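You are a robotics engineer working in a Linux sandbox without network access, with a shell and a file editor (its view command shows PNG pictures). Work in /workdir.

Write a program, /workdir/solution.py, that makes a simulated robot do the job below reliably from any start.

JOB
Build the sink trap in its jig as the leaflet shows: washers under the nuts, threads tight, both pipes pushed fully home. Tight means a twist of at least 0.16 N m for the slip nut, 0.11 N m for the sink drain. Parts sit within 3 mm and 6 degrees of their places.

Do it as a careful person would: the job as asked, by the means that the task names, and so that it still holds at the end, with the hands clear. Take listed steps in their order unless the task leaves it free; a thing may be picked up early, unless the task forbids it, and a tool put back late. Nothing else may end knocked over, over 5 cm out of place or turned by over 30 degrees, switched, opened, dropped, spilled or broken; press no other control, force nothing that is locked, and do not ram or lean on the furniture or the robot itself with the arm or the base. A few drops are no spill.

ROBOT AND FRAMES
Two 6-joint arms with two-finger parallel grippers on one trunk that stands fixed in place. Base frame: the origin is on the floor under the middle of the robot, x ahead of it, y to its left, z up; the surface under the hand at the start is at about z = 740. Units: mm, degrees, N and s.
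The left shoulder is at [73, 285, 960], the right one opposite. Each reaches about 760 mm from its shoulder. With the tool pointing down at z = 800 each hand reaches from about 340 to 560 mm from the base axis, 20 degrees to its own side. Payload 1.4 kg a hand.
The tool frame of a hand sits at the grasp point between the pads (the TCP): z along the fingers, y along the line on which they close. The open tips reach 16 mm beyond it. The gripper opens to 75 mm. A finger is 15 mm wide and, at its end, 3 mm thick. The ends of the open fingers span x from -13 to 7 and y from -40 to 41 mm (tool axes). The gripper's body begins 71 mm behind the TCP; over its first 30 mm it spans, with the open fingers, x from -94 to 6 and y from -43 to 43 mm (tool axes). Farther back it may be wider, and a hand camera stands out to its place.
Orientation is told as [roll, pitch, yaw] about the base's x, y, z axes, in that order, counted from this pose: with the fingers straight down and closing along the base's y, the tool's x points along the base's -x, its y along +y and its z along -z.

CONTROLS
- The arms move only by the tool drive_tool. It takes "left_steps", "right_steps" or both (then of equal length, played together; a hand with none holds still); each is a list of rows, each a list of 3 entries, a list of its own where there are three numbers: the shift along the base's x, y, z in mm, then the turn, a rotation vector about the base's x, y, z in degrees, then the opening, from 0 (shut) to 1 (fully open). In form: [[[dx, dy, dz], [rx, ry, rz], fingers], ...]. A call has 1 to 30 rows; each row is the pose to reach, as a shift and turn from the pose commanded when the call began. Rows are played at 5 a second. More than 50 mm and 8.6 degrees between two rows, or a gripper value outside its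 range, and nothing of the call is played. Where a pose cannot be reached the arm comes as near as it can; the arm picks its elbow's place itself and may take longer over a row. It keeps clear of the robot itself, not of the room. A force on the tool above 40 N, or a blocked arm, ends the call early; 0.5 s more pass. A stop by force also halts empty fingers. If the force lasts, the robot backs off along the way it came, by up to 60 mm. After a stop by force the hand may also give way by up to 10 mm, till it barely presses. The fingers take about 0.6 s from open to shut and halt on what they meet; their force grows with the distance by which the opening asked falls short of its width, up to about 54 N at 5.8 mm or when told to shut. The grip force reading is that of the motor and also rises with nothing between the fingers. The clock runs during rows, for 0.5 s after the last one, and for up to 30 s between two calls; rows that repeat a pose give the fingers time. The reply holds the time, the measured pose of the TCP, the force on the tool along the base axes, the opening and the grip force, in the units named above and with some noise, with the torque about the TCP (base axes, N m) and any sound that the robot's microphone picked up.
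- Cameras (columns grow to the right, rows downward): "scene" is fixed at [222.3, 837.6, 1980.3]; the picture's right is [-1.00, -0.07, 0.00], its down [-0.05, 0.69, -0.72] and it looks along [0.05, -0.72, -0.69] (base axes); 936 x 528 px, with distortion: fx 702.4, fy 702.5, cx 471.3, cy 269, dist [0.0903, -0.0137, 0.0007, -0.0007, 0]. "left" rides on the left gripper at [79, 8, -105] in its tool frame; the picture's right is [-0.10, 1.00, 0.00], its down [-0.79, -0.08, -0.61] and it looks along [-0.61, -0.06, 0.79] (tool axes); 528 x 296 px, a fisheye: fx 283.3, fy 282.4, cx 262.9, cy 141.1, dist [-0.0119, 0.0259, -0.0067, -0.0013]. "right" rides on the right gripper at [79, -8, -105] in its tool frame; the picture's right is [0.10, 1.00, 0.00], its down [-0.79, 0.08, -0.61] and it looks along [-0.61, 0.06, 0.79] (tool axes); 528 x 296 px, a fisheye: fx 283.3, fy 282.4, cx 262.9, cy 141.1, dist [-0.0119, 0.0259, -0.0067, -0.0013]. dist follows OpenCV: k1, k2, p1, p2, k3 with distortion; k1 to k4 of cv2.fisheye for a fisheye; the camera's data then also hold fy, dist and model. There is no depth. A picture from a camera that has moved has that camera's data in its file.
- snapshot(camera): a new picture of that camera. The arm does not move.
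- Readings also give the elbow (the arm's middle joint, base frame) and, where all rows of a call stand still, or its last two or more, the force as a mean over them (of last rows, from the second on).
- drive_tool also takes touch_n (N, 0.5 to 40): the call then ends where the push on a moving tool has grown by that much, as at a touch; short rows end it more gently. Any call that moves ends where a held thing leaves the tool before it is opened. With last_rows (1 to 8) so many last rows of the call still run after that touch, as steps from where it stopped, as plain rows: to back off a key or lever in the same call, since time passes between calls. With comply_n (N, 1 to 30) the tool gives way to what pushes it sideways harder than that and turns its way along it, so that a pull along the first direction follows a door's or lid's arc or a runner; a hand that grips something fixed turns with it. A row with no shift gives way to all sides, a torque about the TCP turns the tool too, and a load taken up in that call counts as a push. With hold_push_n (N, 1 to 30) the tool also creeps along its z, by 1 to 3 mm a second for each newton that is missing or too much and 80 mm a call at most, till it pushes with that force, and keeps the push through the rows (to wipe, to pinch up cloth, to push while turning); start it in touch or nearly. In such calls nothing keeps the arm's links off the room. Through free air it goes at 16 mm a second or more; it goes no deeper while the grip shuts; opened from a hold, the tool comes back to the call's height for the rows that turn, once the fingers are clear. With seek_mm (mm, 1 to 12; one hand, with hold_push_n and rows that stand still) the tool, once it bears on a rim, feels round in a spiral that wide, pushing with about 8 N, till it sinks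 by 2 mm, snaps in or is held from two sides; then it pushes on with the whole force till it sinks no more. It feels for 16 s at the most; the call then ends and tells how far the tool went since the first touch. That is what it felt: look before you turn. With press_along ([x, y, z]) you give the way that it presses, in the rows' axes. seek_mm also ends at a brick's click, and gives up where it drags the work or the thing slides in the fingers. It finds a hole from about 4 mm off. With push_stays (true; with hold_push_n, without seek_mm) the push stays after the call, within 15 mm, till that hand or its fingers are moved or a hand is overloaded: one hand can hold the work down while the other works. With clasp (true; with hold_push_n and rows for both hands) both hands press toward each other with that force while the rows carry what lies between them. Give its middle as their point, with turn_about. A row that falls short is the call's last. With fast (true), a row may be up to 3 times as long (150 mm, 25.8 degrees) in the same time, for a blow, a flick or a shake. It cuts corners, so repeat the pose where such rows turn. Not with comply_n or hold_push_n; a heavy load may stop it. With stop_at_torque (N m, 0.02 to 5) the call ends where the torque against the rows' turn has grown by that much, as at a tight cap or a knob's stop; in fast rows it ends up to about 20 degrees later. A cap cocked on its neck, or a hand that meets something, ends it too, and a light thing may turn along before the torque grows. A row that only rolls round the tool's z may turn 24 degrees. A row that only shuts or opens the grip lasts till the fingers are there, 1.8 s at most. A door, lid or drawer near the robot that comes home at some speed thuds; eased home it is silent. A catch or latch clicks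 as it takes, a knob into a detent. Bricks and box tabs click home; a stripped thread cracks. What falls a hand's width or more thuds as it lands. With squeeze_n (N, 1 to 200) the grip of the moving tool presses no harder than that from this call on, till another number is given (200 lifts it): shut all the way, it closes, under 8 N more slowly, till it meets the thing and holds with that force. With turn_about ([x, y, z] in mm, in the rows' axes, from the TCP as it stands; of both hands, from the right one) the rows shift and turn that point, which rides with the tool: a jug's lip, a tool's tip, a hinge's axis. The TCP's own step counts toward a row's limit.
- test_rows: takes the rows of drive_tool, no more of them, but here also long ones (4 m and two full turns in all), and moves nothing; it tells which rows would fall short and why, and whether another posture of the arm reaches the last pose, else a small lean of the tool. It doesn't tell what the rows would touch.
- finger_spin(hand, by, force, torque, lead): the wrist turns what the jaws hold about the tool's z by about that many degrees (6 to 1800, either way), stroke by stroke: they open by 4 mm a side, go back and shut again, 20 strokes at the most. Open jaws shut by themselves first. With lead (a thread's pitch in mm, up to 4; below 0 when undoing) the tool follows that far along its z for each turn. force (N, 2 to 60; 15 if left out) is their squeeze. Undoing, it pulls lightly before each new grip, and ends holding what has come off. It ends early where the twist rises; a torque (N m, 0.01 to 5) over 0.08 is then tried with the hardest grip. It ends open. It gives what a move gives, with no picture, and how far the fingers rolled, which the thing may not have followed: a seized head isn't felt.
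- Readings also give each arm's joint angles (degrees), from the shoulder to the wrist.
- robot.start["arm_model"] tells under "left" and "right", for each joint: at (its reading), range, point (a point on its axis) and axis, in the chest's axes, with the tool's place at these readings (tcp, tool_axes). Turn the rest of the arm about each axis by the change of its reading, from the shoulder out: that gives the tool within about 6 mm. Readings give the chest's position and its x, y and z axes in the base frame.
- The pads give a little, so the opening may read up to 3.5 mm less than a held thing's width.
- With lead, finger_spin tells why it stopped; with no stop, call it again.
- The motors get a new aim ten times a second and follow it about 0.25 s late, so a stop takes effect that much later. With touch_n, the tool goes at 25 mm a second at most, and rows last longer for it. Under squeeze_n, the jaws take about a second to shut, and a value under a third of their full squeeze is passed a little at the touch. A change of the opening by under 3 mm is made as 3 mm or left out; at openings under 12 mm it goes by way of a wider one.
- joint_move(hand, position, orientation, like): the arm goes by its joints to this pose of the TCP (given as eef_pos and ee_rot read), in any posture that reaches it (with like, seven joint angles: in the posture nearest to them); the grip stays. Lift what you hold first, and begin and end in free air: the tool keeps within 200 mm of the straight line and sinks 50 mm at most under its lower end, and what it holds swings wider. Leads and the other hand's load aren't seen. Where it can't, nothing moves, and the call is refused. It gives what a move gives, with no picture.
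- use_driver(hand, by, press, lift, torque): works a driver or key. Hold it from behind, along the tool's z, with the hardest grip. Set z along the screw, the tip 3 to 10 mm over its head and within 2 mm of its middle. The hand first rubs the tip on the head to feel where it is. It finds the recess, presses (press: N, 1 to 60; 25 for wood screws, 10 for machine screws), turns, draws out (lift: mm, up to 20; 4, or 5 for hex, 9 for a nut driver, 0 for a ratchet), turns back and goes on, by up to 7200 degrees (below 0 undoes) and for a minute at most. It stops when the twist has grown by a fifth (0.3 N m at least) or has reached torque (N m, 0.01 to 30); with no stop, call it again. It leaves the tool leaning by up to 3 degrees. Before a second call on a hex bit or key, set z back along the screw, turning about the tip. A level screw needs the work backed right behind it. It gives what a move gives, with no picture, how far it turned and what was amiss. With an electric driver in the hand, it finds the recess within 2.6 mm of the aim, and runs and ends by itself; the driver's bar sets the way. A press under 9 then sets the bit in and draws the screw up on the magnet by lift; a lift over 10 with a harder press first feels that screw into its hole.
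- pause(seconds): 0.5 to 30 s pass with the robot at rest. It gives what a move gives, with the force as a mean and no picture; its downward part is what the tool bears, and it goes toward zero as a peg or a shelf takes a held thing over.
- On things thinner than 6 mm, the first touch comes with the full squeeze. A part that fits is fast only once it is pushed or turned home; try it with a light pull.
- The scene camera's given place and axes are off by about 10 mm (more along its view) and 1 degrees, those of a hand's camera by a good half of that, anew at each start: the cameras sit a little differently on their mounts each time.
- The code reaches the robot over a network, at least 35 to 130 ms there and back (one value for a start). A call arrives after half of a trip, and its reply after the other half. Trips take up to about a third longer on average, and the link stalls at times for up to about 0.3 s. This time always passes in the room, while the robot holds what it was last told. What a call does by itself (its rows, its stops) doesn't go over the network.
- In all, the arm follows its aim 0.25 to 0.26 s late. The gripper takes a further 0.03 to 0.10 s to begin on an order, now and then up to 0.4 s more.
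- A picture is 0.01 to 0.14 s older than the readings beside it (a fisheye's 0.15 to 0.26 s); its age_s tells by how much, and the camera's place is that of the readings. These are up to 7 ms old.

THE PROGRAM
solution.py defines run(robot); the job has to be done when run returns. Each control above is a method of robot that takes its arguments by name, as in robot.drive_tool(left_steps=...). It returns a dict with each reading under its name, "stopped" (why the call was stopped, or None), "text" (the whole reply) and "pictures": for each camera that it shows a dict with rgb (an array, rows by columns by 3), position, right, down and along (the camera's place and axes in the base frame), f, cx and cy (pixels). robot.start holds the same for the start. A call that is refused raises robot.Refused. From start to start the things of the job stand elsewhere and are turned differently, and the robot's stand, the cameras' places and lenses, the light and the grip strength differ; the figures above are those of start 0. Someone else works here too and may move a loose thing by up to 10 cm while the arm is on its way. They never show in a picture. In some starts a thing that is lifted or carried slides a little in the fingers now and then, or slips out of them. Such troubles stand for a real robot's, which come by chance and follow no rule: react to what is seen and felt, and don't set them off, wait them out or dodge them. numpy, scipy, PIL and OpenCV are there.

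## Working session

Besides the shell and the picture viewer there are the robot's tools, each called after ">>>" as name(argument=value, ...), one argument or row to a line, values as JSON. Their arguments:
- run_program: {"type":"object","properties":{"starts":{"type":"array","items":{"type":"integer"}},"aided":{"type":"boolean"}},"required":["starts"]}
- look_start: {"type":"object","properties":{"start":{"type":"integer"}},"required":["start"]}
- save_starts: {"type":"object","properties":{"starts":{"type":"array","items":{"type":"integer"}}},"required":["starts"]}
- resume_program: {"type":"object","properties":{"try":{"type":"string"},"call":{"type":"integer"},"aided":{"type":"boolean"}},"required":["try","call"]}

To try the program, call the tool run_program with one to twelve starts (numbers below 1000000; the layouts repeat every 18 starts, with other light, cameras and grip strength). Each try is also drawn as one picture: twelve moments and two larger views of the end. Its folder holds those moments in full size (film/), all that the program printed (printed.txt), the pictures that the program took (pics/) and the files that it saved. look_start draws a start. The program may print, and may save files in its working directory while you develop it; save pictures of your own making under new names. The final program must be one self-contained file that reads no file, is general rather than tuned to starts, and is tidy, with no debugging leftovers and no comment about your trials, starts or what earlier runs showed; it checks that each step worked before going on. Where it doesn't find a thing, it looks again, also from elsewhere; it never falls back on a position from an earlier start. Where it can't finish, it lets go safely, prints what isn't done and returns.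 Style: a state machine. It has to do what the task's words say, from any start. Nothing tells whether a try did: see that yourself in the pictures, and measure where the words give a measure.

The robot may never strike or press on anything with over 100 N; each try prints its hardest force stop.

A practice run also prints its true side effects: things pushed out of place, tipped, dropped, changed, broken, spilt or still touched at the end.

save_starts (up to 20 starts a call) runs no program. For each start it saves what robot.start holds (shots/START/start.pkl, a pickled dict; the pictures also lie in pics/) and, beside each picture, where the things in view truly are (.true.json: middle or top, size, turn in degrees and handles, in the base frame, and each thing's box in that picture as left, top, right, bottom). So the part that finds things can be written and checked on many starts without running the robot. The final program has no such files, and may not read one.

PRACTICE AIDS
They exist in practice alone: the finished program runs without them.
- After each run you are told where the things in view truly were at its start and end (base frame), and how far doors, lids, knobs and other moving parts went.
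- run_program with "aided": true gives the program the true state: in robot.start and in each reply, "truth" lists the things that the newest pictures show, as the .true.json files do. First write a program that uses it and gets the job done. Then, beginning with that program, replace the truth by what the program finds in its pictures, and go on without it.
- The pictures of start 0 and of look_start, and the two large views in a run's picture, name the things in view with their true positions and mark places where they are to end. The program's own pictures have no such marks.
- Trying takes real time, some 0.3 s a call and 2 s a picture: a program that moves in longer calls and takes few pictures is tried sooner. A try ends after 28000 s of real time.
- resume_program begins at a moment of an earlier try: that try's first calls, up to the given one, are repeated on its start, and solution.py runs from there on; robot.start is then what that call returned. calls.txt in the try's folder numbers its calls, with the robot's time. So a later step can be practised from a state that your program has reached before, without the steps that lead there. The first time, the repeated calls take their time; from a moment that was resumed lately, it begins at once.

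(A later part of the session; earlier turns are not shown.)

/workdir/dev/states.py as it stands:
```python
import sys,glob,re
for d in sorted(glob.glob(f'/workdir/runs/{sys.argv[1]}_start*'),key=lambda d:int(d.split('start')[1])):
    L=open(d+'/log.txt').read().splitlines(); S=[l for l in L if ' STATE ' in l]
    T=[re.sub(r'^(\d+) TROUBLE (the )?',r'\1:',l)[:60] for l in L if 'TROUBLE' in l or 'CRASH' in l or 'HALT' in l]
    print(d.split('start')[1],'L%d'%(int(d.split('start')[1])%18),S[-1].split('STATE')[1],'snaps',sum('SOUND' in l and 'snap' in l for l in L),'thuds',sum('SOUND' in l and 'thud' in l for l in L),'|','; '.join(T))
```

>>> run_program(
  starts=[108,109,111,112,113,114,115,117,118,125,135,153],
  aided=true,
)

```text
start 108: the program ran to its end; ended at 2253 s after 1255 calls; force stops 0; side effects: none; picture: runs/072_start108/film.png
truly, at the start (base frame, mm): trap bend middle [417.0, -285.0, 760.0], turned -140.0 degrees; slip washer middle [204.0, -555.0, 767.0], turned -137.0 degrees; slip washer middle [153.0, -603.0, 767.0], turned -137.0 degrees; wall flange middle [635.0, -175.0, 748.0], turned -111.0 degrees; tailpiece gasket middle [102.0, -651.0, 767.0], turned -137.0 degrees; drain strainer middle [144.0, -486.0, 757.0], turned 79.0 degrees; slip nut middle [355.0, -113.0, 750.0], turned 49.0 degrees; slip nut middle [630.0, -320.0, 750.0], turned 127.0 degrees; chrome tailpiece middle [344.0, -588.0, 756.0], turned 3.0 degrees; wall arm middle [-11.0, -764.0, 756.0], turned -47.0 degrees; sink drain middle [493.0, -31.0, 759.0], turned 52.0 degrees; peg board middle [174.0, -632.0, 757.0], turned -137.0 degrees
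truly, at the end (base frame, mm): trap bend middle [343.0, -449.0, 817.0], turned -135.0 degrees; wall flange middle [230.0, -564.0, 909.0], turned -44.0 degrees; drain strainer middle [372.0, -421.0, 970.0], turned -106.0 degrees; slip nut middle [315.0, -478.0, 861.0], turned 158.0 degrees; slip nut middle [372.0, -421.0, 881.0], turned -81.0 degrees; chrome tailpiece middle [372.0, -421.0, 896.0], turned 72.0 degrees; wall arm middle [266.0, -527.0, 880.0], turned -134.0 degrees; sink drain middle [372.0, -421.0, 947.0], turned -33.0 degrees; peg board middle [174.0, -632.0, 757.0], turned -137.0 degrees; trap leaflet middle [584.0, -668.0, 873.0], turned -126.0 degrees
The trap bend is in place.
The slip washer is in place.
The slip washer is in place.
The slip nut is in place.
The slip nut is in place.
The tailpiece is in place.
The wall arm is in place.
The wall flange is in place.
The gasket is in place.
Trouble: the sink drain does not get tight.
The sink drain is in place.
The strainer is in place.
The trap is built.

start 109: the program ran to its end; ended at 2397 s after 1369 calls; force stops 0; side effects: none; picture: runs/072_start109/film.png
truly, at the start (base frame, mm): trap bend middle [517.0, 174.0, 760.0], turned -90.0 degrees; slip washer middle [471.0, -193.0, 767.0], turned -85.0 degrees; slip washer middle [476.0, -263.0, 767.0], turned -85.0 degrees; wall flange middle [489.0, 330.0, 748.0], turned -113.0 degrees; tailpiece gasket middle [482.0, -333.0, 767.0], turned -85.0 degrees; drain strainer middle [394.0, -252.0, 757.0], turned 10.0 degrees; slip nut middle [295.0, 123.0, 750.0], turned -59.0 degrees; slip nut middle [644.0, 113.0, 750.0], turned 88.0 degrees; chrome tailpiece middle [661.0, -154.0, 756.0], turned -165.0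 degrees; wall arm middle [592.0, -501.0, 756.0], turned -23.0 degrees; sink drain middle [331.0, 347.0, 759.0], turned -101.0 degrees; peg board middle [512.0, -265.0, 757.0], turned -85.0 degrees
truly, at the end (base frame, mm): trap bend middle [510.0, -25.0, 817.0], turned -90.0 degrees; wall flange middle [509.0, -186.0, 908.0], turned 179.0 degrees; drain strainer middle [508.0, 15.0, 970.0], turned 33.0 degrees; slip nut middle [510.0, -65.0, 861.0], turned 96.0 degrees; slip nut middle [509.0, 15.0, 881.0], turned -95.0 degrees; chrome tailpiece middle [509.0, 15.0, 896.0], turned 153.0 degrees; wall arm middle [509.0, -135.0, 880.0], turned -90.0 degrees; sink drain middle [509.0, 15.0, 947.0], turned -110.0 degrees; peg board middle [512.0, -265.0, 757.0], turned -85.0 degrees
The trap bend is in place.
The slip washer is in place.
The slip washer is in place.
The slip nut is in place.
The slip nut is in place.
The tailpiece is in place.
The wall arm is in place.
The wall flange is in place.
The gasket is in place.
The sink drain is in place.
The strainer is in place.
The wall flange is in place.
The trap is built.

start 111: the program ran to its end; ended at 2784 s after 1549 calls; force stops 0; side effects: none; picture: runs/072_start111/film.png
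truly, at the start (base frame, mm): trap bend middle [462.0, 214.0, 760.0], turned -86.0 degrees; slip washer middle [400.0, -109.0, 767.0], turned -110.0 degrees; slip washer middle [375.0, -175.0, 767.0], turned -110.0 degrees; wall flange middle [515.0, 473.0, 748.0], turned 51.0 degrees; tailpiece gasket middle [351.0, -241.0, 767.0], turned -110.0 degrees; slip nut middle [326.0, 272.0, 750.0], turned 149.0 degrees; slip nut middle [370.0, 443.0, 750.0], turned 153.0 degrees; chrome tailpiece middle [613.0, -283.0, 756.0], turned 68.0 degrees; wall arm middle [467.0, -449.0, 756.0], turned -23.0 degrees; sink drain middle [591.0, 356.0, 759.0], turned -114.0 degrees; peg board middle [407.0, -192.0, 757.0], turned -110.0 degrees
truly, at the end (base frame, mm): trap bend middle [510.0, 25.0, 817.0], turned -90.0 degrees; wall flange middle [510.0, -136.0, 908.0], turned -179.0 degrees; drain strainer middle [508.0, 65.0, 970.0], turned -39.0 degrees; slip nut middle [510.0, -15.0, 861.0], turned -61.0 degrees; slip nut middle [509.0, 65.0, 881.0], turned -73.0 degrees; chrome tailpiece middle [509.0, 65.0, 897.0], turned 104.0 degrees; wall arm middle [510.0, -85.0, 880.0], turned -89.0 degrees; sink drain middle [508.0, 65.0, 947.0], turned -159.0 degrees; peg board middle [406.0, -191.0, 757.0], turned -111.0 degrees
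The trap bend is in place.
The slip washer is in place.
The slip washer is in place.
The slip nut is in place.
The slip nut is in place.
The tailpiece is in place.
The wall arm is in place.
Trouble: the wall flange is not where it should be.
The wall flange is in place.
The gasket is in place.
The sink drain is in place.
The strainer is in place.
The wall flange is in place.
The trap is built.

start 112: the program ran to its end; ended at 2723 s after 1546 calls; force stops 0; side effects: none; picture: runs/072_start112/film.png
truly, at the start (base frame, mm): trap bend middle [439.0, 243.0, 760.0], turned -82.0 degrees; slip washer middle [448.0, -98.0, 767.0], turned -98.0 degrees; slip washer middle [438.0, -167.0, 767.0], turned -98.0 degrees; wall flange middle [410.0, 603.0, 748.0], turned 153.0 degrees; tailpiece gasket middle [428.0, -236.0, 767.0], turned -98.0 degrees; drain strainer middle [606.0, -209.0, 757.0], turned 178.0 degrees; slip nut middle [515.0, 454.0, 750.0], turned -87.0 degrees; slip nut middle [533.0, 554.0, 750.0], turned 168.0 degrees; chrome tailpiece middle [640.0, 131.0, 756.0], turned 165.0 degrees; wall arm middle [462.0, -400.0, 756.0], turned 20.0 degrees; sink drain middle [606.0, 433.0, 759.0], turned -42.0 degrees; peg board middle [472.0, -177.0, 757.0], turned -98.0 degrees
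truly, at the end (base frame, mm): trap bend middle [510.0, 75.0, 817.0], turned -90.0 degrees; wall flange middle [510.0, -87.0, 907.0], turned -1.0 degrees; drain strainer middle [512.0, 114.0, 971.0], turned 175.0 degrees; slip nut middle [511.0, 34.0, 861.0], turned 79.0 degrees; slip nut middle [511.0, 114.0, 881.0], turned -62.0 degrees; chrome tailpiece middle [511.0, 114.0, 897.0], turned -153.0 degrees; wall arm middle [510.0, -35.0, 879.0], turned -91.0 degrees; sink drain middle [512.0, 114.0, 947.0], turned -85.0 degrees; peg board middle [472.0, -178.0, 757.0], turned -98.0 degrees
The trap bend is in place.
The slip washer is in place.
The slip washer is in place.
The slip nut is in place.
The slip nut is in place.
The tailpiece is in place.
Trouble: the wall arm does not go home.
The wall arm is in place.
The wall flange is in place.
The gasket is in place.
The sink drain is in place.
The strainer is in place.
The wall flange is in place.
The trap is built.

start 113: the program ran to its end; ended at 3151 s after 2027 calls; force stops 0; side effects: none; picture: runs/072_start113/film.png
truly, at the start (base frame, mm): trap bend middle [640.0, 215.0, 760.0], turned -91.0 degrees; slip washer middle [440.0, -155.0, 767.0], turned -93.0 degrees; slip washer middle [436.0, -225.0, 767.0], turned -93.0 degrees; wall flange middle [714.0, 398.0, 748.0], turned 102.0 degrees; tailpiece gasket middle [432.0, -295.0, 767.0], turned -93.0 degrees; drain strainer middle [512.0, 24.0, 769.0], turned -24.0 degrees; slip nut middle [503.0, 489.0, 750.0], turned -14.0 degrees; slip nut middle [513.0, 372.0, 750.0], turned 176.0 degrees; chrome tailpiece middle [539.0, -493.0, 756.0], turned 175.0 degrees; wall arm middle [584.0, -411.0, 756.0], turned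 0.0 degrees; sink drain middle [391.0, 289.0, 759.0], turned 141.0 degrees; peg board middle [471.0, -232.0, 757.0], turned -93.0 degrees
truly, at the end (base frame, mm): trap bend middle [560.0, 24.0, 817.0], turned -90.0 degrees; wall flange middle [562.0, -136.0, 908.0], turned 0.0 degrees; drain strainer middle [563.0, 65.0, 970.0], turned 10.0 degrees; slip nut middle [561.0, 65.0, 881.0], turned 128.0 degrees; slip nut middle [561.0, -15.0, 861.0], turned -11.0 degrees; chrome tailpiece middle [562.0, 65.0, 896.0], turned -105.0 degrees; wall arm middle [561.0, -85.0, 880.0], turned -90.0 degrees; sink drain middle [562.0, 65.0, 947.0], turned 113.0 degrees; peg board middle [470.0, -232.0, 757.0], turned -93.0 degrees
The trap bend is in place.
The slip washer is in place.
Trouble: the slip washer does not go in.
Trouble: the slip washer does not go in.
The slip washer is in place.
The slip nut is in place.
The slip nut is in place.
The tailpiece is in place.
The wall arm is in place.
The wall flange is in place.
The gasket is in place.
The sink drain is in place.
The strainer is in place.
The trap is built.

start 114: the program ran to its end; ended at 2720 s after 1509 calls; force stops 0; side effects: none; picture: runs/072_start114/film.png
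truly, at the start (base frame, mm): trap bend middle [535.0, 215.0, 760.0], turned -101.0 degrees; slip washer middle [456.0, -204.0, 767.0], turned -84.0 degrees; slip washer middle [463.0, -273.0, 767.0], turned -84.0 degrees; wall flange middle [687.0, 375.0, 748.0], turned 91.0 degrees; tailpiece gasket middle [470.0, -343.0, 767.0], turned -84.0 degrees; drain strainer middle [428.0, -112.0, 757.0], turned -35.0 degrees; slip nut middle [403.0, 147.0, 750.0], turned 138.0 degrees; slip nut middle [692.0, 245.0, 750.0], turned -176.0 degrees; chrome tailpiece middle [647.0, -283.0, 756.0], turned 30.0 degrees; wall arm middle [608.0, -491.0, 756.0], turned -21.0 degrees; sink drain middle [536.0, 346.0, 759.0], turned -26.0 degrees; peg board middle [498.0, -275.0, 757.0], turned -84.0 degrees
truly, at the end (base frame, mm): trap bend middle [510.0, -25.0, 817.0], turned -90.0 degrees; wall flange middle [514.0, -185.0, 909.0], turned -179.0 degrees; drain strainer middle [511.0, 16.0, 970.0], turned -22.0 degrees; slip nut middle [511.0, -65.0, 861.0], turned -49.0 degrees; slip nut middle [511.0, 15.0, 881.0], turned -19.0 degrees; chrome tailpiece middle [511.0, 15.0, 896.0], turned -124.0 degrees; wall arm middle [513.0, -135.0, 880.0], turned -89.0 degrees; sink drain middle [511.0, 15.0, 947.0], turned -82.0 degrees; peg board middle [498.0, -275.0, 757.0], turned -84.0 degrees
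The trap bend is in place.
The slip washer is in place.
Trouble: the slip washer did not sit right.
The slip washer is in place.
The slip nut is in place.
The slip nut is in place.
The tailpiece is in place.
The wall arm is in place.
The wall flange is in place.
Trouble: the gasket did not sit right.
The gasket is in place.
The sink drain is in place.
The strainer is in place.
The wall flange is in place.
The trap is built.

start 115: the program ran to its end; ended at 2814 s after 1602 calls; force stops 0; side effects: none; picture: runs/072_start115/film.png
truly, at the start (base frame, mm): trap bend middle [442.0, 244.0, 760.0], turned -107.0 degrees; slip washer middle [464.0, -101.0, 767.0], turned -91.0 degrees; slip washer middle [463.0, -171.0, 767.0], turned -91.0 degrees; wall flange middle [434.0, 539.0, 748.0], turned 73.0 degrees; tailpiece gasket middle [462.0, -241.0, 767.0], turned -91.0 degrees; drain strainer middle [585.0, -36.0, 762.0], turned 41.0 degrees; slip nut middle [418.0, 102.0, 750.0], turned 33.0 degrees; slip nut middle [612.0, 270.0, 750.0], turned 45.0 degrees; chrome tailpiece middle [658.0, -102.0, 756.0], turned 16.0 degrees; wall arm middle [552.0, -378.0, 756.0], turned -7.0 degrees; sink drain middle [703.0, 486.0, 759.0], turned 118.0 degrees; peg board middle [498.0, -177.0, 757.0], turned -91.0 degrees
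truly, at the end (base frame, mm): trap bend middle [510.0, 75.0, 817.0], turned -90.0 degrees; wall flange middle [512.0, -85.0, 908.0], turned 1.0 degrees; drain strainer middle [511.0, 116.0, 970.0], turned 123.0 degrees; slip nut middle [511.0, 35.0, 861.0], turned -153.0 degrees; slip nut middle [511.0, 115.0, 881.0], turned -148.0 degrees; chrome tailpiece middle [511.0, 115.0, 896.0], turned -141.0 degrees; wall arm middle [511.0, -35.0, 880.0], turned -89.0 degrees; sink drain middle [511.0, 115.0, 947.0], turned 57.0 degrees; peg board middle [498.0, -177.0, 757.0], turned -91.0 degrees
The trap bend is in place.
The slip washer is in place.
The slip washer is in place.
The slip nut is in place.
Trouble: the slip nut is not where it should be.
The slip nut is in place.
The tailpiece is in place.
The wall arm is in place.
The wall flange is in place.
The gasket is in place.
The sink drain is in place.
The strainer is in place.
The wall flange is in place.
The trap is built.

start 117: the program ran to its end; ended at 3206 s after 1763 calls; force stops 0; side effects: none; picture: runs/072_start117/film.png
truly, at the start (base frame, mm): trap bend middle [459.0, -20.0, 760.0], turned -92.0 degrees; slip washer middle [467.0, -390.0, 767.0], turned -99.0 degrees; slip washer middle [457.0, -460.0, 767.0], turned -99.0 degrees; wall flange middle [482.0, 249.0, 748.0], turned 103.0 degrees; tailpiece gasket middle [446.0, -529.0, 767.0], turned -99.0 degrees; drain strainer middle [427.0, -301.0, 757.0], turned 78.0 degrees; slip nut middle [663.0, 40.0, 750.0], turned 142.0 degrees; slip nut middle [582.0, 127.0, 750.0], turned 66.0 degrees; chrome tailpiece middle [452.0, -199.0, 768.0], turned -3.0 degrees; wall arm middle [477.0, -684.0, 756.0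], turned -15.0 degrees; sink drain middle [750.0, 72.0, 759.0], turned -91.0 degrees; peg board middle [491.0, -470.0, 757.0], turned -99.0 degrees
truly, at the end (base frame, mm): trap bend middle [510.0, -225.0, 817.0], turned -90.0 degrees; wall flange middle [512.0, -382.0, 911.0], turned 0.0 degrees; tailpiece gasket middle [512.0, -184.0, 936.0], turned -72.0 degrees; drain strainer middle [512.0, -182.0, 970.0], turned 91.0 degrees; slip nut middle [511.0, -184.0, 880.0], turned -89.0 degrees; slip nut middle [511.0, -265.0, 862.0], turned -161.0 degrees; chrome tailpiece middle [511.0, -184.0, 896.0], turned 156.0 degrees; wall arm middle [512.0, -334.0, 881.0], turned -89.0 degrees; sink drain middle [512.0, -183.0, 946.0], turned -167.0 degrees; peg board middle [491.0, -470.0, 757.0], turned -99.0 degrees
Trouble: the fingers did not get round the sink drain.
Trouble: the left arm cannot reach that far.
The trap bend is in place.
The slip washer is in place.
The slip washer is in place.
The slip nut is in place.
The slip nut is in place.
The tailpiece is in place.
The wall arm is in place.
The wall flange is in place.
The gasket is in place.
Trouble: the hand was stopped while turning the sink drain.
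The sink drain is in place.
The strainer is in place.
The trap is built.

start 118: the program ran to its end; ended at 3078 s after 1692 calls; force stops 0; side effects: none; picture: runs/072_start118/film.png
truly, at the start (base frame, mm): trap bend middle [386.0, -90.0, 760.0], turned -87.0 degrees; slip washer middle [482.0, -412.0, 767.0], turned -88.0 degrees; slip washer middle [485.0, -482.0, 767.0], turned -88.0 degrees; wall flange middle [413.0, 211.0, 748.0], turned -86.0 degrees; tailpiece gasket middle [489.0, -552.0, 767.0], turned -88.0 degrees; drain strainer middle [396.0, -471.0, 757.0], turned 126.0 degrees; slip nut middle [513.0, 128.0, 750.0], turned -29.0 degrees; slip nut middle [588.0, 303.0, 750.0], turned 65.0 degrees; chrome tailpiece middle [655.0, -520.0, 756.0], turned 147.0 degrees; wall arm middle [464.0, -682.0, 756.0], turned -17.0 degrees; sink drain middle [673.0, -35.0, 759.0], turned -33.0 degrees; peg board middle [521.0, -485.0, 757.0], turned -88.0 degrees
truly, at the end (base frame, mm): trap bend middle [510.0, -225.0, 817.0], turned -90.0 degrees; wall flange middle [509.0, -384.0, 910.0], turned 177.0 degrees; drain strainer middle [512.0, -184.0, 970.0], turned 165.0 degrees; slip nut middle [511.0, -265.0, 862.0], turned 106.0 degrees; slip nut middle [511.0, -185.0, 881.0], turned 168.0 degrees; chrome tailpiece middle [512.0, -184.0, 896.0], turned -58.0 degrees; wall arm middle [510.0, -334.0, 881.0], turned -91.0 degrees; sink drain middle [512.0, -184.0, 946.0], turned -63.0 degrees; peg board middle [521.0, -485.0, 757.0], turned -88.0 degrees
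The trap bend is in place.
The slip washer is in place.
The slip washer is in place.
The slip nut is in place.
The slip nut is in place.
Trouble: the left hand ran into something.
The tailpiece is in place.
The wall arm is in place.
The wall flange is in place.
The gasket is in place.
The sink drain is in place.
The strainer is in place.
The trap is built.

start 125: the program ran to its end; ended at 3351 s after 1648 calls; force stops 0; side effects: none; picture: runs/072_start125/film.png
truly, at the start (base frame, mm): trap bend middle [573.0, -357.0, 760.0], turned -98.0 degrees; slip washer middle [267.0, -548.0, 767.0], turned -138.0 degrees; slip washer middle [215.0, -594.0, 767.0], turned -138.0 degrees; wall flange middle [677.0, -135.0, 748.0], turned -152.0 degrees; tailpiece gasket middle [163.0, -641.0, 767.0], turned -138.0 degrees; drain strainer middle [98.0, -529.0, 757.0], turned 170.0 degrees; slip nut middle [711.0, -230.0, 750.0], turned 153.0 degrees; slip nut middle [669.0, 9.0, 750.0], turned 152.0 degrees; chrome tailpiece middle [394.0, -599.0, 756.0], turned -37.0 degrees; wall arm middle [165.0, -841.0, 756.0], turned -61.0 degrees; sink drain middle [474.0, -12.0, 759.0], turned -29.0 degrees; peg board middle [235.0, -624.0, 757.0], turned -138.0 degrees
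truly, at the end (base frame, mm): trap bend middle [378.0, -414.0, 817.0], turned -135.0 degrees; wall flange middle [267.0, -527.0, 910.0], turned 133.0 degrees; drain strainer middle [409.0, -386.0, 970.0], turned 174.0 degrees; slip nut middle [351.0, -442.0, 862.0], turned -16.0 degrees; slip nut middle [408.0, -386.0, 881.0], turned -108.0 degrees; chrome tailpiece middle [408.0, -386.0, 896.0], turned 128.0 degrees; wall arm middle [302.0, -491.0, 881.0], turned -135.0 degrees; sink drain middle [409.0, -386.0, 947.0], turned -107.0 degrees; peg board middle [235.0, -624.0, 757.0], turned -138.0 degrees; trap leaflet middle [528.0, -711.0, 873.0], turned -139.0 degrees
The trap bend is in place.
The slip washer is in place.
The slip washer is in place.
The slip nut is in place.
The slip nut is in place.
The tailpiece is in place.
Trouble: the wall arm is not where it should be.
Trouble: the wall arm is not where it should be.
Trouble: the wall arm is not where it should be.
Trouble: the wall arm is not where it should be.
The wall arm is in place.
The wall flange is in place.
Trouble: the gasket has slipped.
The gasket is in place.
Trouble: the hand was stopped while turning the sink drain.
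The sink drain is in place.
The strainer is in place.
The trap is built.

start 135: the program ran to its end; ended at 3386 s after 1784 calls; force stops 0; side effects: none; picture: runs/072_start135/film.png
truly, at the start (base frame, mm): trap bend middle [459.0, -20.0, 760.0], turned -92.0 degrees; slip washer middle [467.0, -390.0, 767.0], turned -99.0 degrees; slip washer middle [457.0, -460.0, 767.0], turned -99.0 degrees; wall flange middle [482.0, 249.0, 748.0], turned 103.0 degrees; tailpiece gasket middle [446.0, -529.0, 767.0], turned -99.0 degrees; drain strainer middle [427.0, -301.0, 757.0], turned 78.0 degrees; slip nut middle [663.0, 40.0, 750.0], turned 142.0 degrees; slip nut middle [582.0, 127.0, 750.0], turned 66.0 degrees; chrome tailpiece middle [452.0, -199.0, 768.0], turned -3.0 degrees; wall arm middle [477.0, -684.0, 756.0], turned -15.0 degrees; sink drain middle [750.0, 72.0, 759.0], turned -91.0 degrees; peg board middle [491.0, -470.0, 757.0], turned -99.0 degrees
truly, at the end (base frame, mm): trap bend middle [510.0, -225.0, 817.0], turned -90.0 degrees; wall flange middle [511.0, -382.0, 912.0], turned -1.0 degrees; tailpiece gasket middle [511.0, -182.0, 935.0], turned -54.0 degrees; drain strainer middle [511.0, -181.0, 969.0], turned 81.0 degrees; slip nut middle [511.0, -264.0, 862.0], turned -97.0 degrees; slip nut middle [510.0, -183.0, 880.0], turned -153.0 degrees; chrome tailpiece middle [511.0, -183.0, 895.0], turned 96.0 degrees; wall arm middle [511.0, -333.0, 882.0], turned -90.0 degrees; sink drain middle [511.0, -182.0, 946.0], turned -129.0 degrees; peg board middle [491.0, -470.0, 757.0], turned -99.0 degrees
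Trouble: the right arm was stopped on its way.
Trouble: the hand was stopped while lifting the trap bend.
The trap bend is in place.
The slip washer is in place.
The slip washer is in place.
The slip nut is in place.
Trouble: the slip washer has gone from under the slip nut.
Trouble: the slip washer is not in the trap.
The slip washer is in place.
The slip nut is in place.
The tailpiece is in place.
The wall arm is in place.
The wall flange is in place.
The gasket is in place.
The sink drain is in place.
The strainer is in place.
The wall flange is in place.
The trap is built.

start 153: the program ran to its end; ended at 3727 s after 2044 calls; force stops 0; side effects: none; picture: runs/072_start153/film.png
truly, at the start (base frame, mm): trap bend middle [459.0, -20.0, 760.0], turned -92.0 degrees; slip washer middle [467.0, -390.0, 767.0], turned -99.0 degrees; slip washer middle [457.0, -460.0, 767.0], turned -99.0 degrees; wall flange middle [482.0, 249.0, 748.0], turned 103.0 degrees; tailpiece gasket middle [446.0, -529.0, 767.0], turned -99.0 degrees; drain strainer middle [427.0, -301.0, 757.0], turned 78.0 degrees; slip nut middle [663.0, 40.0, 750.0], turned 142.0 degrees; slip nut middle [582.0, 127.0, 750.0], turned 66.0 degrees; chrome tailpiece middle [452.0, -199.0, 768.0], turned -3.0 degrees; wall arm middle [477.0, -684.0, 756.0], turned -15.0 degrees; sink drain middle [750.0, 72.0, 759.0], turned -91.0 degrees; peg board middle [491.0, -470.0, 757.0], turned -99.0 degrees
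truly, at the end (base frame, mm): trap bend middle [510.0, -225.0, 817.0], turned -90.0 degrees; wall flange middle [512.0, -384.0, 911.0], turned -133.0 degrees; drain strainer middle [513.0, -183.0, 970.0], turned 92.0 degrees; slip nut middle [511.0, -265.0, 862.0], turned -70.0 degrees; slip nut middle [512.0, -184.0, 880.0], turned 169.0 degrees; chrome tailpiece middle [512.0, -184.0, 896.0], turned 163.0 degrees; wall arm middle [512.0, -334.0, 881.0], turned -90.0 degrees; sink drain middle [513.0, -183.0, 946.0], turned -167.0 degrees; peg board middle [490.0, -470.0, 757.0], turned -99.0 degrees
Trouble: the fingers did not close on the sink drain.
Trouble: the fingers did not close on the sink drain.
The trap bend is in place.
The slip washer is in place.
The slip washer is in place.
The slip nut is in place.
The slip nut is in place.
The tailpiece is in place.
Trouble: the wall arm is not where it should be.
Trouble: the left arm was stopped on its way.
The wall arm is in place.
The wall flange is in place.
The gasket is in place.
The sink drain is in place.
The strainer is in place.
The wall flange is in place.
The trap is built.
```

```bash
cd /workdir/dev; ls ../runs | tail -14 | tr '\n' ' '; python states.py 072 2>&1 | cut -c1-260 | head -60
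```

```text
071_start118 071_start119 072_start108 072_start109 072_start111 072_start112 072_start113 072_start114 072_start115 072_start117 072_start118 072_start125 072_start135 072_start153 108 L0  finish wall flange t=2247 cpu=336 snaps 2 thuds 0 | 1109:sink drain does not get tight
109 L1  finish wall flange t=2389 cpu=348 snaps 2 thuds 0 | 
111 L3  finish wall flange t=2775 cpu=392 snaps 2 thuds 0 | 847:wall flange is not where it should be
112 L4  finish wall flange t=2714 cpu=413 snaps 2 thuds 0 | 777:wall arm does not go home
113 L5  finish wall flange t=3143 cpu=382 snaps 2 thuds 0 | 767:slip washer does not go in; 1000:slip washer does not go in
114 L6  finish wall flange t=2712 cpu=418 snaps 2 thuds 0 | 319:slip washer did not sit right; 1075:gasket did not sit right
115 L7  finish wall flange t=2805 cpu=376 snaps 2 thuds 0 | 516:slip nut is not where it should be
117 L9  finish wall flange t=3199 cpu=390 snaps 2 thuds 0 | 139:fingers did not get round the sink drain; 242:left arm cannot reach that far; 1409:hand was stopped while turning the sink drain
118 L10  finish wall flange t=3070 cpu=435 snaps 2 thuds 0 | 839:left hand ran into something
125 L17  finish wall flange t=3344 cpu=500 snaps 2 thuds 0 | 650:wall arm is not where it should be; 737:wall arm is not where it should be; 823:wall arm is not where it should be; 918:wall arm is not where it should be; 1290:gasket has slipped; 1459:hand was 
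135 L9  finish wall flange t=3380 cpu=485 snaps 2 thuds 0 | 174:right arm was stopped on its way; 303:hand was stopped while lifting the trap bend; 773:slip washer has gone from under the slip nut; 798:slip washer is not in the trap
153 L9  finish wall flange t=3721 cpu=467 snaps 2 thuds 0 | 130:fingers did not close on the sink drain; 240:fingers did not close on the sink drain; 998:wall arm is not where it should be; 1047:left arm was stopped on its way
```

```bash
cd /workdir; ls; ls src; wc -l src/*; ls runs | tail -15; diff -r src bak/src_072 && echo same
```

```text
bak
dev
pics
runs
shots
solution.py
src
src_070.tgz
start0
a_geom.py
b_shapes.py
c_vision.py
d_hand.py
e_kin.py
f_arm.py
g_models.py
h_calibrate.py
i_find.py
j_space.py
k_parts.py
m_bench.py
n_route.py
o_gauge.py
p_handle.py
q_mate.py
r_job.py
   144 src/a_geom.py
   188 src/b_shapes.py
   266 src/c_vision.py
    57 src/d_hand.py
    96 src/e_kin.py
   286 src/f_arm.py
    68 src/g_models.py
   108 src/h_calibrate.py
   231 src/i_find.py
   148 src/j_space.py
   141 src/k_parts.py
   395 src/m_bench.py
   245 src/n_route.py
   101 src/o_gauge.py
   209 src/p_handle.py
   494 src/q_mate.py
   341 src/r_job.py
  3518 total
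071_start117
071_start118
071_start119
072_start108
072_start109
072_start111
072_start112
072_start113
072_start114
072_start115
072_start117
072_start118
072_start125
072_start135
072_start153
same
```

```bash
cd /workdir/dev; cat brief.sh sh.sh f.sh; cat states.py; cat ed.py
```

```text
#!/bin/bash
# usage: brief.sh run start [from-call] [to-call]
grep "TROUBLE\|EXAMINED\|STOPPED\|SOUND\|CRASH\|PLAN.*None\|HALT${X:+\|$X}" /workdir/runs/$1_start$2/log.txt | awk -v a=${3:-0} -v b=${4:-99999} '$1>=a && $1<=b' | sed 's/; the commanded pose.*//; s/drive_tool stopped in //; s/bend \[\([^]]*\)\]//; s/EXAMINED/EX/; s/TROUBLE/!!/; s/slip //g; s/  */ /g' | cut -c1-${W:-110}
#!/bin/bash
# usage: sh.sh run start from to [exclude]
awk -v a=$3 -v b=$4 '$1>=a && $1<=b' /workdir/runs/$1_start$2/log.txt | grep -v "STATE plan\|STATE choose\|STATE handle\|reached${5:+\|$5}" | sed 's/depth //; s/; the commanded pose.*//; s/slip //g; s/ cpu=.*//; s/  */ /g' | cut -c1-${W:-150}
#!/bin/bash
# f.sh run start from to exclude
W=400 bash /workdir/dev/sh.sh $1 $2 $3 $4 "$5" | sed 's/washer 0.00\/[0-9]* //g; s/[a-z]* 0.00\/[0-9] //g; s/drift \[.*//; s/#gauge/#/; s/tailpiece/tp/g' | cut -c1-${W:-130}
import sys,glob,re
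for d in sorted(glob.glob(f'/workdir/runs/{sys.argv[1]}_start*'),key=lambda d:int(d.split('start')[1])):
    L=open(d+'/log.txt').read().splitlines(); S=[l for l in L if ' STATE ' in l]
    T=[re.sub(r'^(\d+) TROUBLE (the )?',r'\1:',l)[:60] for l in L if 'TROUBLE' in l or 'CRASH' in l or 'HALT' in l]
    print(d.split('start')[1],'L%d'%(int(d.split('start')[1])%18),S[-1].split('STATE')[1],'snaps',sum('SOUND' in l and 'snap' in l for l in L),'thuds',sum('SOUND' in l and 'thud' in l for l in L),'|','; '.join(T))
def sub(f,*pairs):
    p='/workdir/src/'+f if '/' not in f else f; s=open(p).read()
    for a,b in zip(pairs[::2],pairs[1::2]):
        assert s.count(a)==1,(f,s.count(a),a[:70])
        s=s.replace(a,b)
    open(p,'w').write(s)
```

```bash
cd /workdir/dev; W=170 bash sh.sh 072 125 625 745
```

```text
625 #gauge r jig 0.90/141 bend 0.77/53 washer 0.00/4 washer 1.00/9 nut 0.49/142 nut 0.49/55 tailpiece 0.81/171 drift [ 0. -0. 0. -0.1 0.1 -0. ] tailpiece [-0. 0. -0.2 -0.
628 #gauge r jig 0.90/164 bend 0.73/66 washer 0.00/6 washer 0.77/26 nut 0.53/147 nut 0.46/80 tailpiece 0.83/190 drift [ 0.1 -0.1 -0. -0. 0. -0. ] tailpiece [ 0. 0. 0. -0.
630 #gauge r jig 0.90/163 bend 0.74/66 washer 0.00/6 washer 0.21/24 nut 0.60/142 nut 0.53/78 tailpiece 0.83/101 drift [-0. 0. 0. -0.1 -0. -0.1] tailpiece [-0. 0.1 -0.1 -0
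631 push 4.0 True [-0. 0. 5.] [ 0.03 0.02 -0.02] -2.0 [ 0.1 -0.6 -0. -0. -0. -0.2]
632 push 8.0 True [-0. 0. 8.] [ 0.02 0. -0.01] -2.0 [ 0.4 -0.1 -0.3 -0.1 -0.1 -0.1]
633 #gauge r jig 0.91/162 bend 0.75/65 washer 0.00/6 washer 0.17/24 nut 0.68/144 nut 0.57/79 tailpiece 0.87/98 drift [-0. -0. 0. 0.1 -0.1 -0.1] tailpiece [-0. 0. -0.2 -0.
634 push 12.0 True [ 1. 1. 11.] [0.01 0.04 0.02] -1.79 [ 0. -0.5 -0.2 -0. -0. 0. ]
635 push 16.0 True [ 1. 1. 17.] [0.05 0.02 0.01] -1.79 [ 0.1 -0.5 -0.8 -0.1 -0. -0. ]
636 #gauge r jig 0.91/163 bend 0.72/68 washer 0.00/4 washer 0.12/26 nut 0.68/139 nut 0.52/83 tailpiece 0.83/98 drift [ 0. -0.1 0. 0.1 -0.1 -0.1] tailpiece [-0. -0. -0.4 0
637 push 20.0 True [ 1. 2. 20.] [0.01 0.08 0.01] -1.38 [ 0.5 -0.2 -0.5 0.1 -0.1 0. ]
638 SOUND heard snap
638 push 24.0 True [-0. 3. 24.] [-0.18 0.22 -0.06] -1.38 [ 0.4 -0.2 -3.6 -0.1 0. -0.2]
639 push 28.0 True [-1. 4. 26.] [-0.16 0.14 -0.13] -1.38 [ 0.1 -0. -7.6 0. 0.6 -0.2]
641 #gauge r jig 0.89/158 bend 0.75/71 washer 0.00/5 washer 0.04/24 nut 0.69/142 nut 0.56/81 tailpiece 0.81/97 drift [-0. 0.1 0.1 -0.3 0. 0. ] tailpiece [ 0. 0. 0.1 0.1 0
641 roll [-1.31 4.76]
647 #gauge r jig 0.87/147 bend 0.72/71 washer 0.00/5 washer 0.00/20 nut 0.71/147 nut 0.60/80 tailpiece 0.81/97 drift [-0.1 0. 0.1 -0.2 0. -0. ] tailpiece [0. 0. 0. 0. 0.2
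647 roll [0.15 0.46]
650 #gauge r jig 0.87/113 bend 0.74/46 washer 0.00/3 washer 0.00/0 nut 0.71/128 nut 0.48/44 tailpiece 0.69/150 drift [-0.1 -0. 0.1 0. 0.1 0.1] tailpiece [ 0.1 0. -0.2 -0.
650 STATE examine tailpiece t=1287
650 EXAMINED tailpiece 0.1 0.1 0.9 bend [ 3.2 -0.1 0.3 -0.8 -2.6 0.9] tailpiece 412 -383 894 y128 t4
650 PLAN wall arm None
650 STATE make_room wall arm t=1287
650 TROUBLE the wall arm is not where it should be
650 STATE recover wall arm t=1287
652 STATE search wall arm t=1316
690 still there peg board 0.98
690 still there wall flange 0.79
690 still there gasket 0.84
690 still there sink drain 0.86
690 still there strainer 0.98
737 STOCK board:217,-621,747/0 arm:143,-843,755/90 flang:667,-131,748/0 gaske:145,-638,766/0 drain:460,-9,759/0 strai:80,-529,756/0
737 PLAN wall arm None
737 STATE make_room wall arm t=1505
737 TROUBLE the wall arm is not where it should be
737 STATE recover wall arm t=1505
738 STATE search wall arm t=1533
```

```bash
cd /workdir/src; cat p_handle.py
```

```text
# ---------------------------------------------------------------- taking, handing over and putting down

class Lost(Trouble):
    def __str__(self):
        return 'the %s is not where it should be' % self.args[0].name


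class Shifted(Trouble):
    def __str__(self):
        return 'the %s lies a little way from where it was' % self.args[0].name


def checked(stopped, doing):
    if stopped:
        raise Trouble('the hand was stopped while %s' % doing)


def find_thread(bench, part):
    """Look at the tailpiece till it is clear which end is threaded, and make that its upper end."""
    pictures, votes = [], 0.0
    for _ in range(5):
        for picture in bench.look_at(part.middle, len(pictures) + 1, pictures):
            pictures.append(picture)
            score, pose = bench.judge(part, part.pose, [picture])
            if score < 0.45:
                raise Lost(part)
            votes += thread_vote(picture, inv(picture.pose) @ pose, in_camera(picture, bench.screens(picture.arm, part)))
            note('log', 'thread', score, votes)
        if len(pictures) > 1 and abs(votes) > 1.5:
            break
    if abs(votes) < 0.8:
        raise Trouble('the thread of the %s cannot be made out' % part.name)
    if votes < 0:
        part.pose = part.pose @ about(part.shape.middle, rot_x(180))


def stand_off(bench, move):
    """Bring a hand, opened as planned, to where it begins to reach for a part."""
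    arm = move.arm
    arm.grip(move.opening)
    bench.go(arm, arm.links.joints(move.backed(move.tool)))


def reach_in(bench, part, move, planned, doubt):
    """From the stand-off, put the open fingers round the part, watching it on the way."""
    arm = move.arm
    gauge = Gauge(bench, arm, part, doubt)
    aim = Aim(PAD, UP, across=1.6 * part.leeway, along=part.leeway, tilt=2.0, spin=2.0)

    def goal():
        return likeness(part, part.pose, planned) @ move.grip

    way = UP if move.from_above else move.tool[:3, 2]
    on_the_way = Aim(PAD, way, across=max(0.2 * (move.opening - move.width), 1.6), along=4.0, tilt=3.0)
    checked(arm.glide(move.backed(goal())), 'reaching for the ' + part.name)
    for back in (22.0, 8.0):
        checked(arm.glide(move.backed(goal(), back)), 'reaching for the ' + part.name)
        arm.settle(move.backed(goal(), back), on_the_way)
        if gauge.look()[part] < 0.35:
            raise Lost(part)
    arm.settle(goal(), aim)
    gauge.look()
    if norm(difference(arm.tool(), goal())[3:]) > 9:
        raise Trouble('the %s has tipped' % part.name)
    left = arm.settle(goal(), aim)
    note('reached', arm, left, difference(arm.tool(), goal()))
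    if left > 4:
        raise Trouble('the fingers did not get round the ' + part.name)


def close_on(part, move):
    """Shut the fingers on the part and note how it lies in them. A hard pinch at arm's length would shoot it away."""
    arm = move.arm
    hold = inv(arm.tool()) @ part.pose
    arm.grip(0.0, min(part.squeeze, 7.5) if move.is_strained() and part.is_round else part.squeeze)
    note('closed', arm, move.width)
    if not max(move.width - 7, 1.5) < arm.opening < move.width + 4:
        raise Trouble('the fingers did not close on the ' + part.name)
    slip = as_nudge(likeness(part, hold, inv(move.grip)) @ move.grip) * [1, 0, 1, 0, 1, 0]
    arm.held, arm.hold, arm.width = part, nudge(slip) @ inv(move.grip), move.width


def is_empty(arm):
    return arm.opening < max(arm.width - 9, 1.5)


def sees_hold(bench, arm):
    """Whether the part is still in the hand; if it has slid there, this finds out how."""
    hold, best = arm.hold, (0.4, arm.hold)
    for doubt in () if is_empty(arm) else (GRIPPED, SLID, SLID, 2 * SLID):
        arm.hold = hold
        support = Gauge(bench, arm, in_hand=doubt).look()[arm.held]
        if support > best[0] + 0.05:
            best = support, arm.hold
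        if support > 0.66:
            break
    support, arm.hold = best
    return support > 0.45


def check_hold(bench, arm):
    if not sees_hold(bench, arm):
        raise Trouble('the %s has slipped' % arm.held.name)


def let_go(arm, opening):
    """Open the hand and draw it back."""
    part = arm.held
    arm.grip(opening)
    arm.held = None
    checked(arm.glide(drawn_back(arm.tool())), 'leaving the ' + part.name)


def come_to(bench, part, move):
    """Bring the fingers to a loose part, making sure on the way of where it lies."""
    arm, planned = move.arm, part.pose
    bench.park(arm.other)
    stand_off(bench, move)
    picture = bench.look(arm)
    score, pose = bench.judge(part, part.pose, [picture])
    note('spotted', part, score, pose, picture)
    if score > 0.45:
        part.pose = pose
    elif score < 0.15 or part.colour != CHROME or Gauge(bench, arm, part, LOOSE).look()[part] < 0.62:
        raise Lost(part)
    if norm(part.middle - apply(planned, part.shape.middle)) > 18:
        raise Shifted(part)
    reach_in(bench, part, move, planned, LOOSE)


def pick(bench, part, move):
    come_to(bench, part, move)
    close_on(part, move)
    checked(move.arm.glide(shift(LIFT * UP) @ move.arm.tool()), 'lifting the ' + part.name)
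    check_hold(bench, move.arm)


def drag(bench, part, move):
    arm = move.arm
    come_to(bench, part, move)
    checked(arm.glide(shift(move.way) @ arm.tool(), pace=5), 'drawing the ' + part.name)
    part.pose = shift(0.9 * move.way) @ part.pose
    checked(arm.glide(shift(LIFT * UP - 0.1 * move.way) @ arm.tool()), 'leaving the ' + part.name)
    score, pose = bench.judge(part, part.pose, [bench.look(arm)])
    note('log', 'dragged', score, (pose - part.pose)[:3, 3])
    if score < 0.45:
        raise Lost(part)
    part.pose = bench.grounded(part, pose)


def hand_over(bench, part, move):
    taker, giver = move.arm, move.arm.other
    bench.park(taker)
    bench.go(giver, giver.links.joints(move.tool))
    check_hold(bench, giver)
    part.pose = planned = giver.tool() @ giver.hold
    stand_off(bench, move._replace(tool=planned @ move.grip))
    Gauge(bench, taker, part, HANDED).look()
    reach_in(bench, part, move, planned, HANDED)
    close_on(part, move)
    let_go(giver, min(giver.width + 20, FULL_OPENING))
    check_hold(bench, taker)
    bench.park(giver)


def put(bench, part, move):
    arm, rest = move.arm, move.tool @ inv(move.grip)
    bench.park(arm.other)
    bench.go(arm, arm.links.joints(shift(LIFT * UP) @ move.tool))
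    check_hold(bench, arm)
    goal = likeness(part, rest, arm.tool() @ arm.hold) @ inv(arm.hold)
    checked(arm.glide(shift(4 * UP) @ goal), 'putting down the ' + part.name)
    arm.settle(shift(4 * UP) @ goal, Aim(PAD, across=3))
    checked(arm.glide(shift(-1.5 * UP) @ goal, pace=4), 'putting down the ' + part.name)
    part.pose = rest
    let_go(arm, move.opening)


def retreat(bench, arm):
    """Get a hand out of a tight spot: upward if it holds something, else opened and backward."""
    if arm.held is None and arm.fingers == 0 and arm.opening > 3:
        arm.grip(arm.opening + 13)
    if gaps(arm_balls(arm, arm.joints(), tool_balls(arm)), bench.obstacles(arm) + [CLUTTER] * (arm.held is None)) < 15:
        goals = [shift(way * UP) @ arm.tool() if arm.held else drawn_back(arm.tool(), way) for way in (40.0, 25.0, 10.0)]
        for goal in [goal for goal in goals if joint_margin(arm.links.joints(goal)) > 0][:1]:
            arm.glide(goal)


def set_down(bench, arm):
    """Lay what the hand holds on a free spot of the table, however it lies in the fingers."""
    part, balls, options = arm.held, tool_balls(arm, min(arm.opening + 16, FULL_OPENING)), []
    for spot in bench.free_spots(part, True):
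        turns = outward(heading(spot - arm.links.base), bench.chance.uniform(-10, 50, 200), bench.chance.uniform(-115, 115, 200))
        low = np.min(moved_balls(turns, balls) @ [0, 0, 1, -1.0], -1)
        middles = apply(turns, [apply(arm.hold, part.shape.middle)])[:, 0]
        tools = shift(np.column_stack([spot[:2] - middles[:, :2], TABLE_Z + 8 - low])) @ turns
        costs = middles[:, 2] - low + sum(0.1 * posture_cost(arm.links.joints(shift(up * UP) @ tools)) for up in (0, 60))
        costs[gaps(arm_balls(arm, arm.links.joints(tools), balls), bench.obstacles(arm, as_parked=True)) < 7] = np.inf
        options.append((costs.min(), tools[np.argmin(costs)]))
    cost, tool = min(options, key=lambda option: option[0], default=(np.inf, None))
    if np.isinf(cost):
        raise Trouble('there is nowhere to put the %s down' % part.name)
    bench.park(arm.other)
    bench.go(arm, arm.links.joints(shift(60 * UP) @ tool))
    arm.glide(tool, pace=6)
    part.lose(apply(arm.tool() @ arm.hold, part.shape.middle))
    let_go(arm, arm.opening + 16)
```

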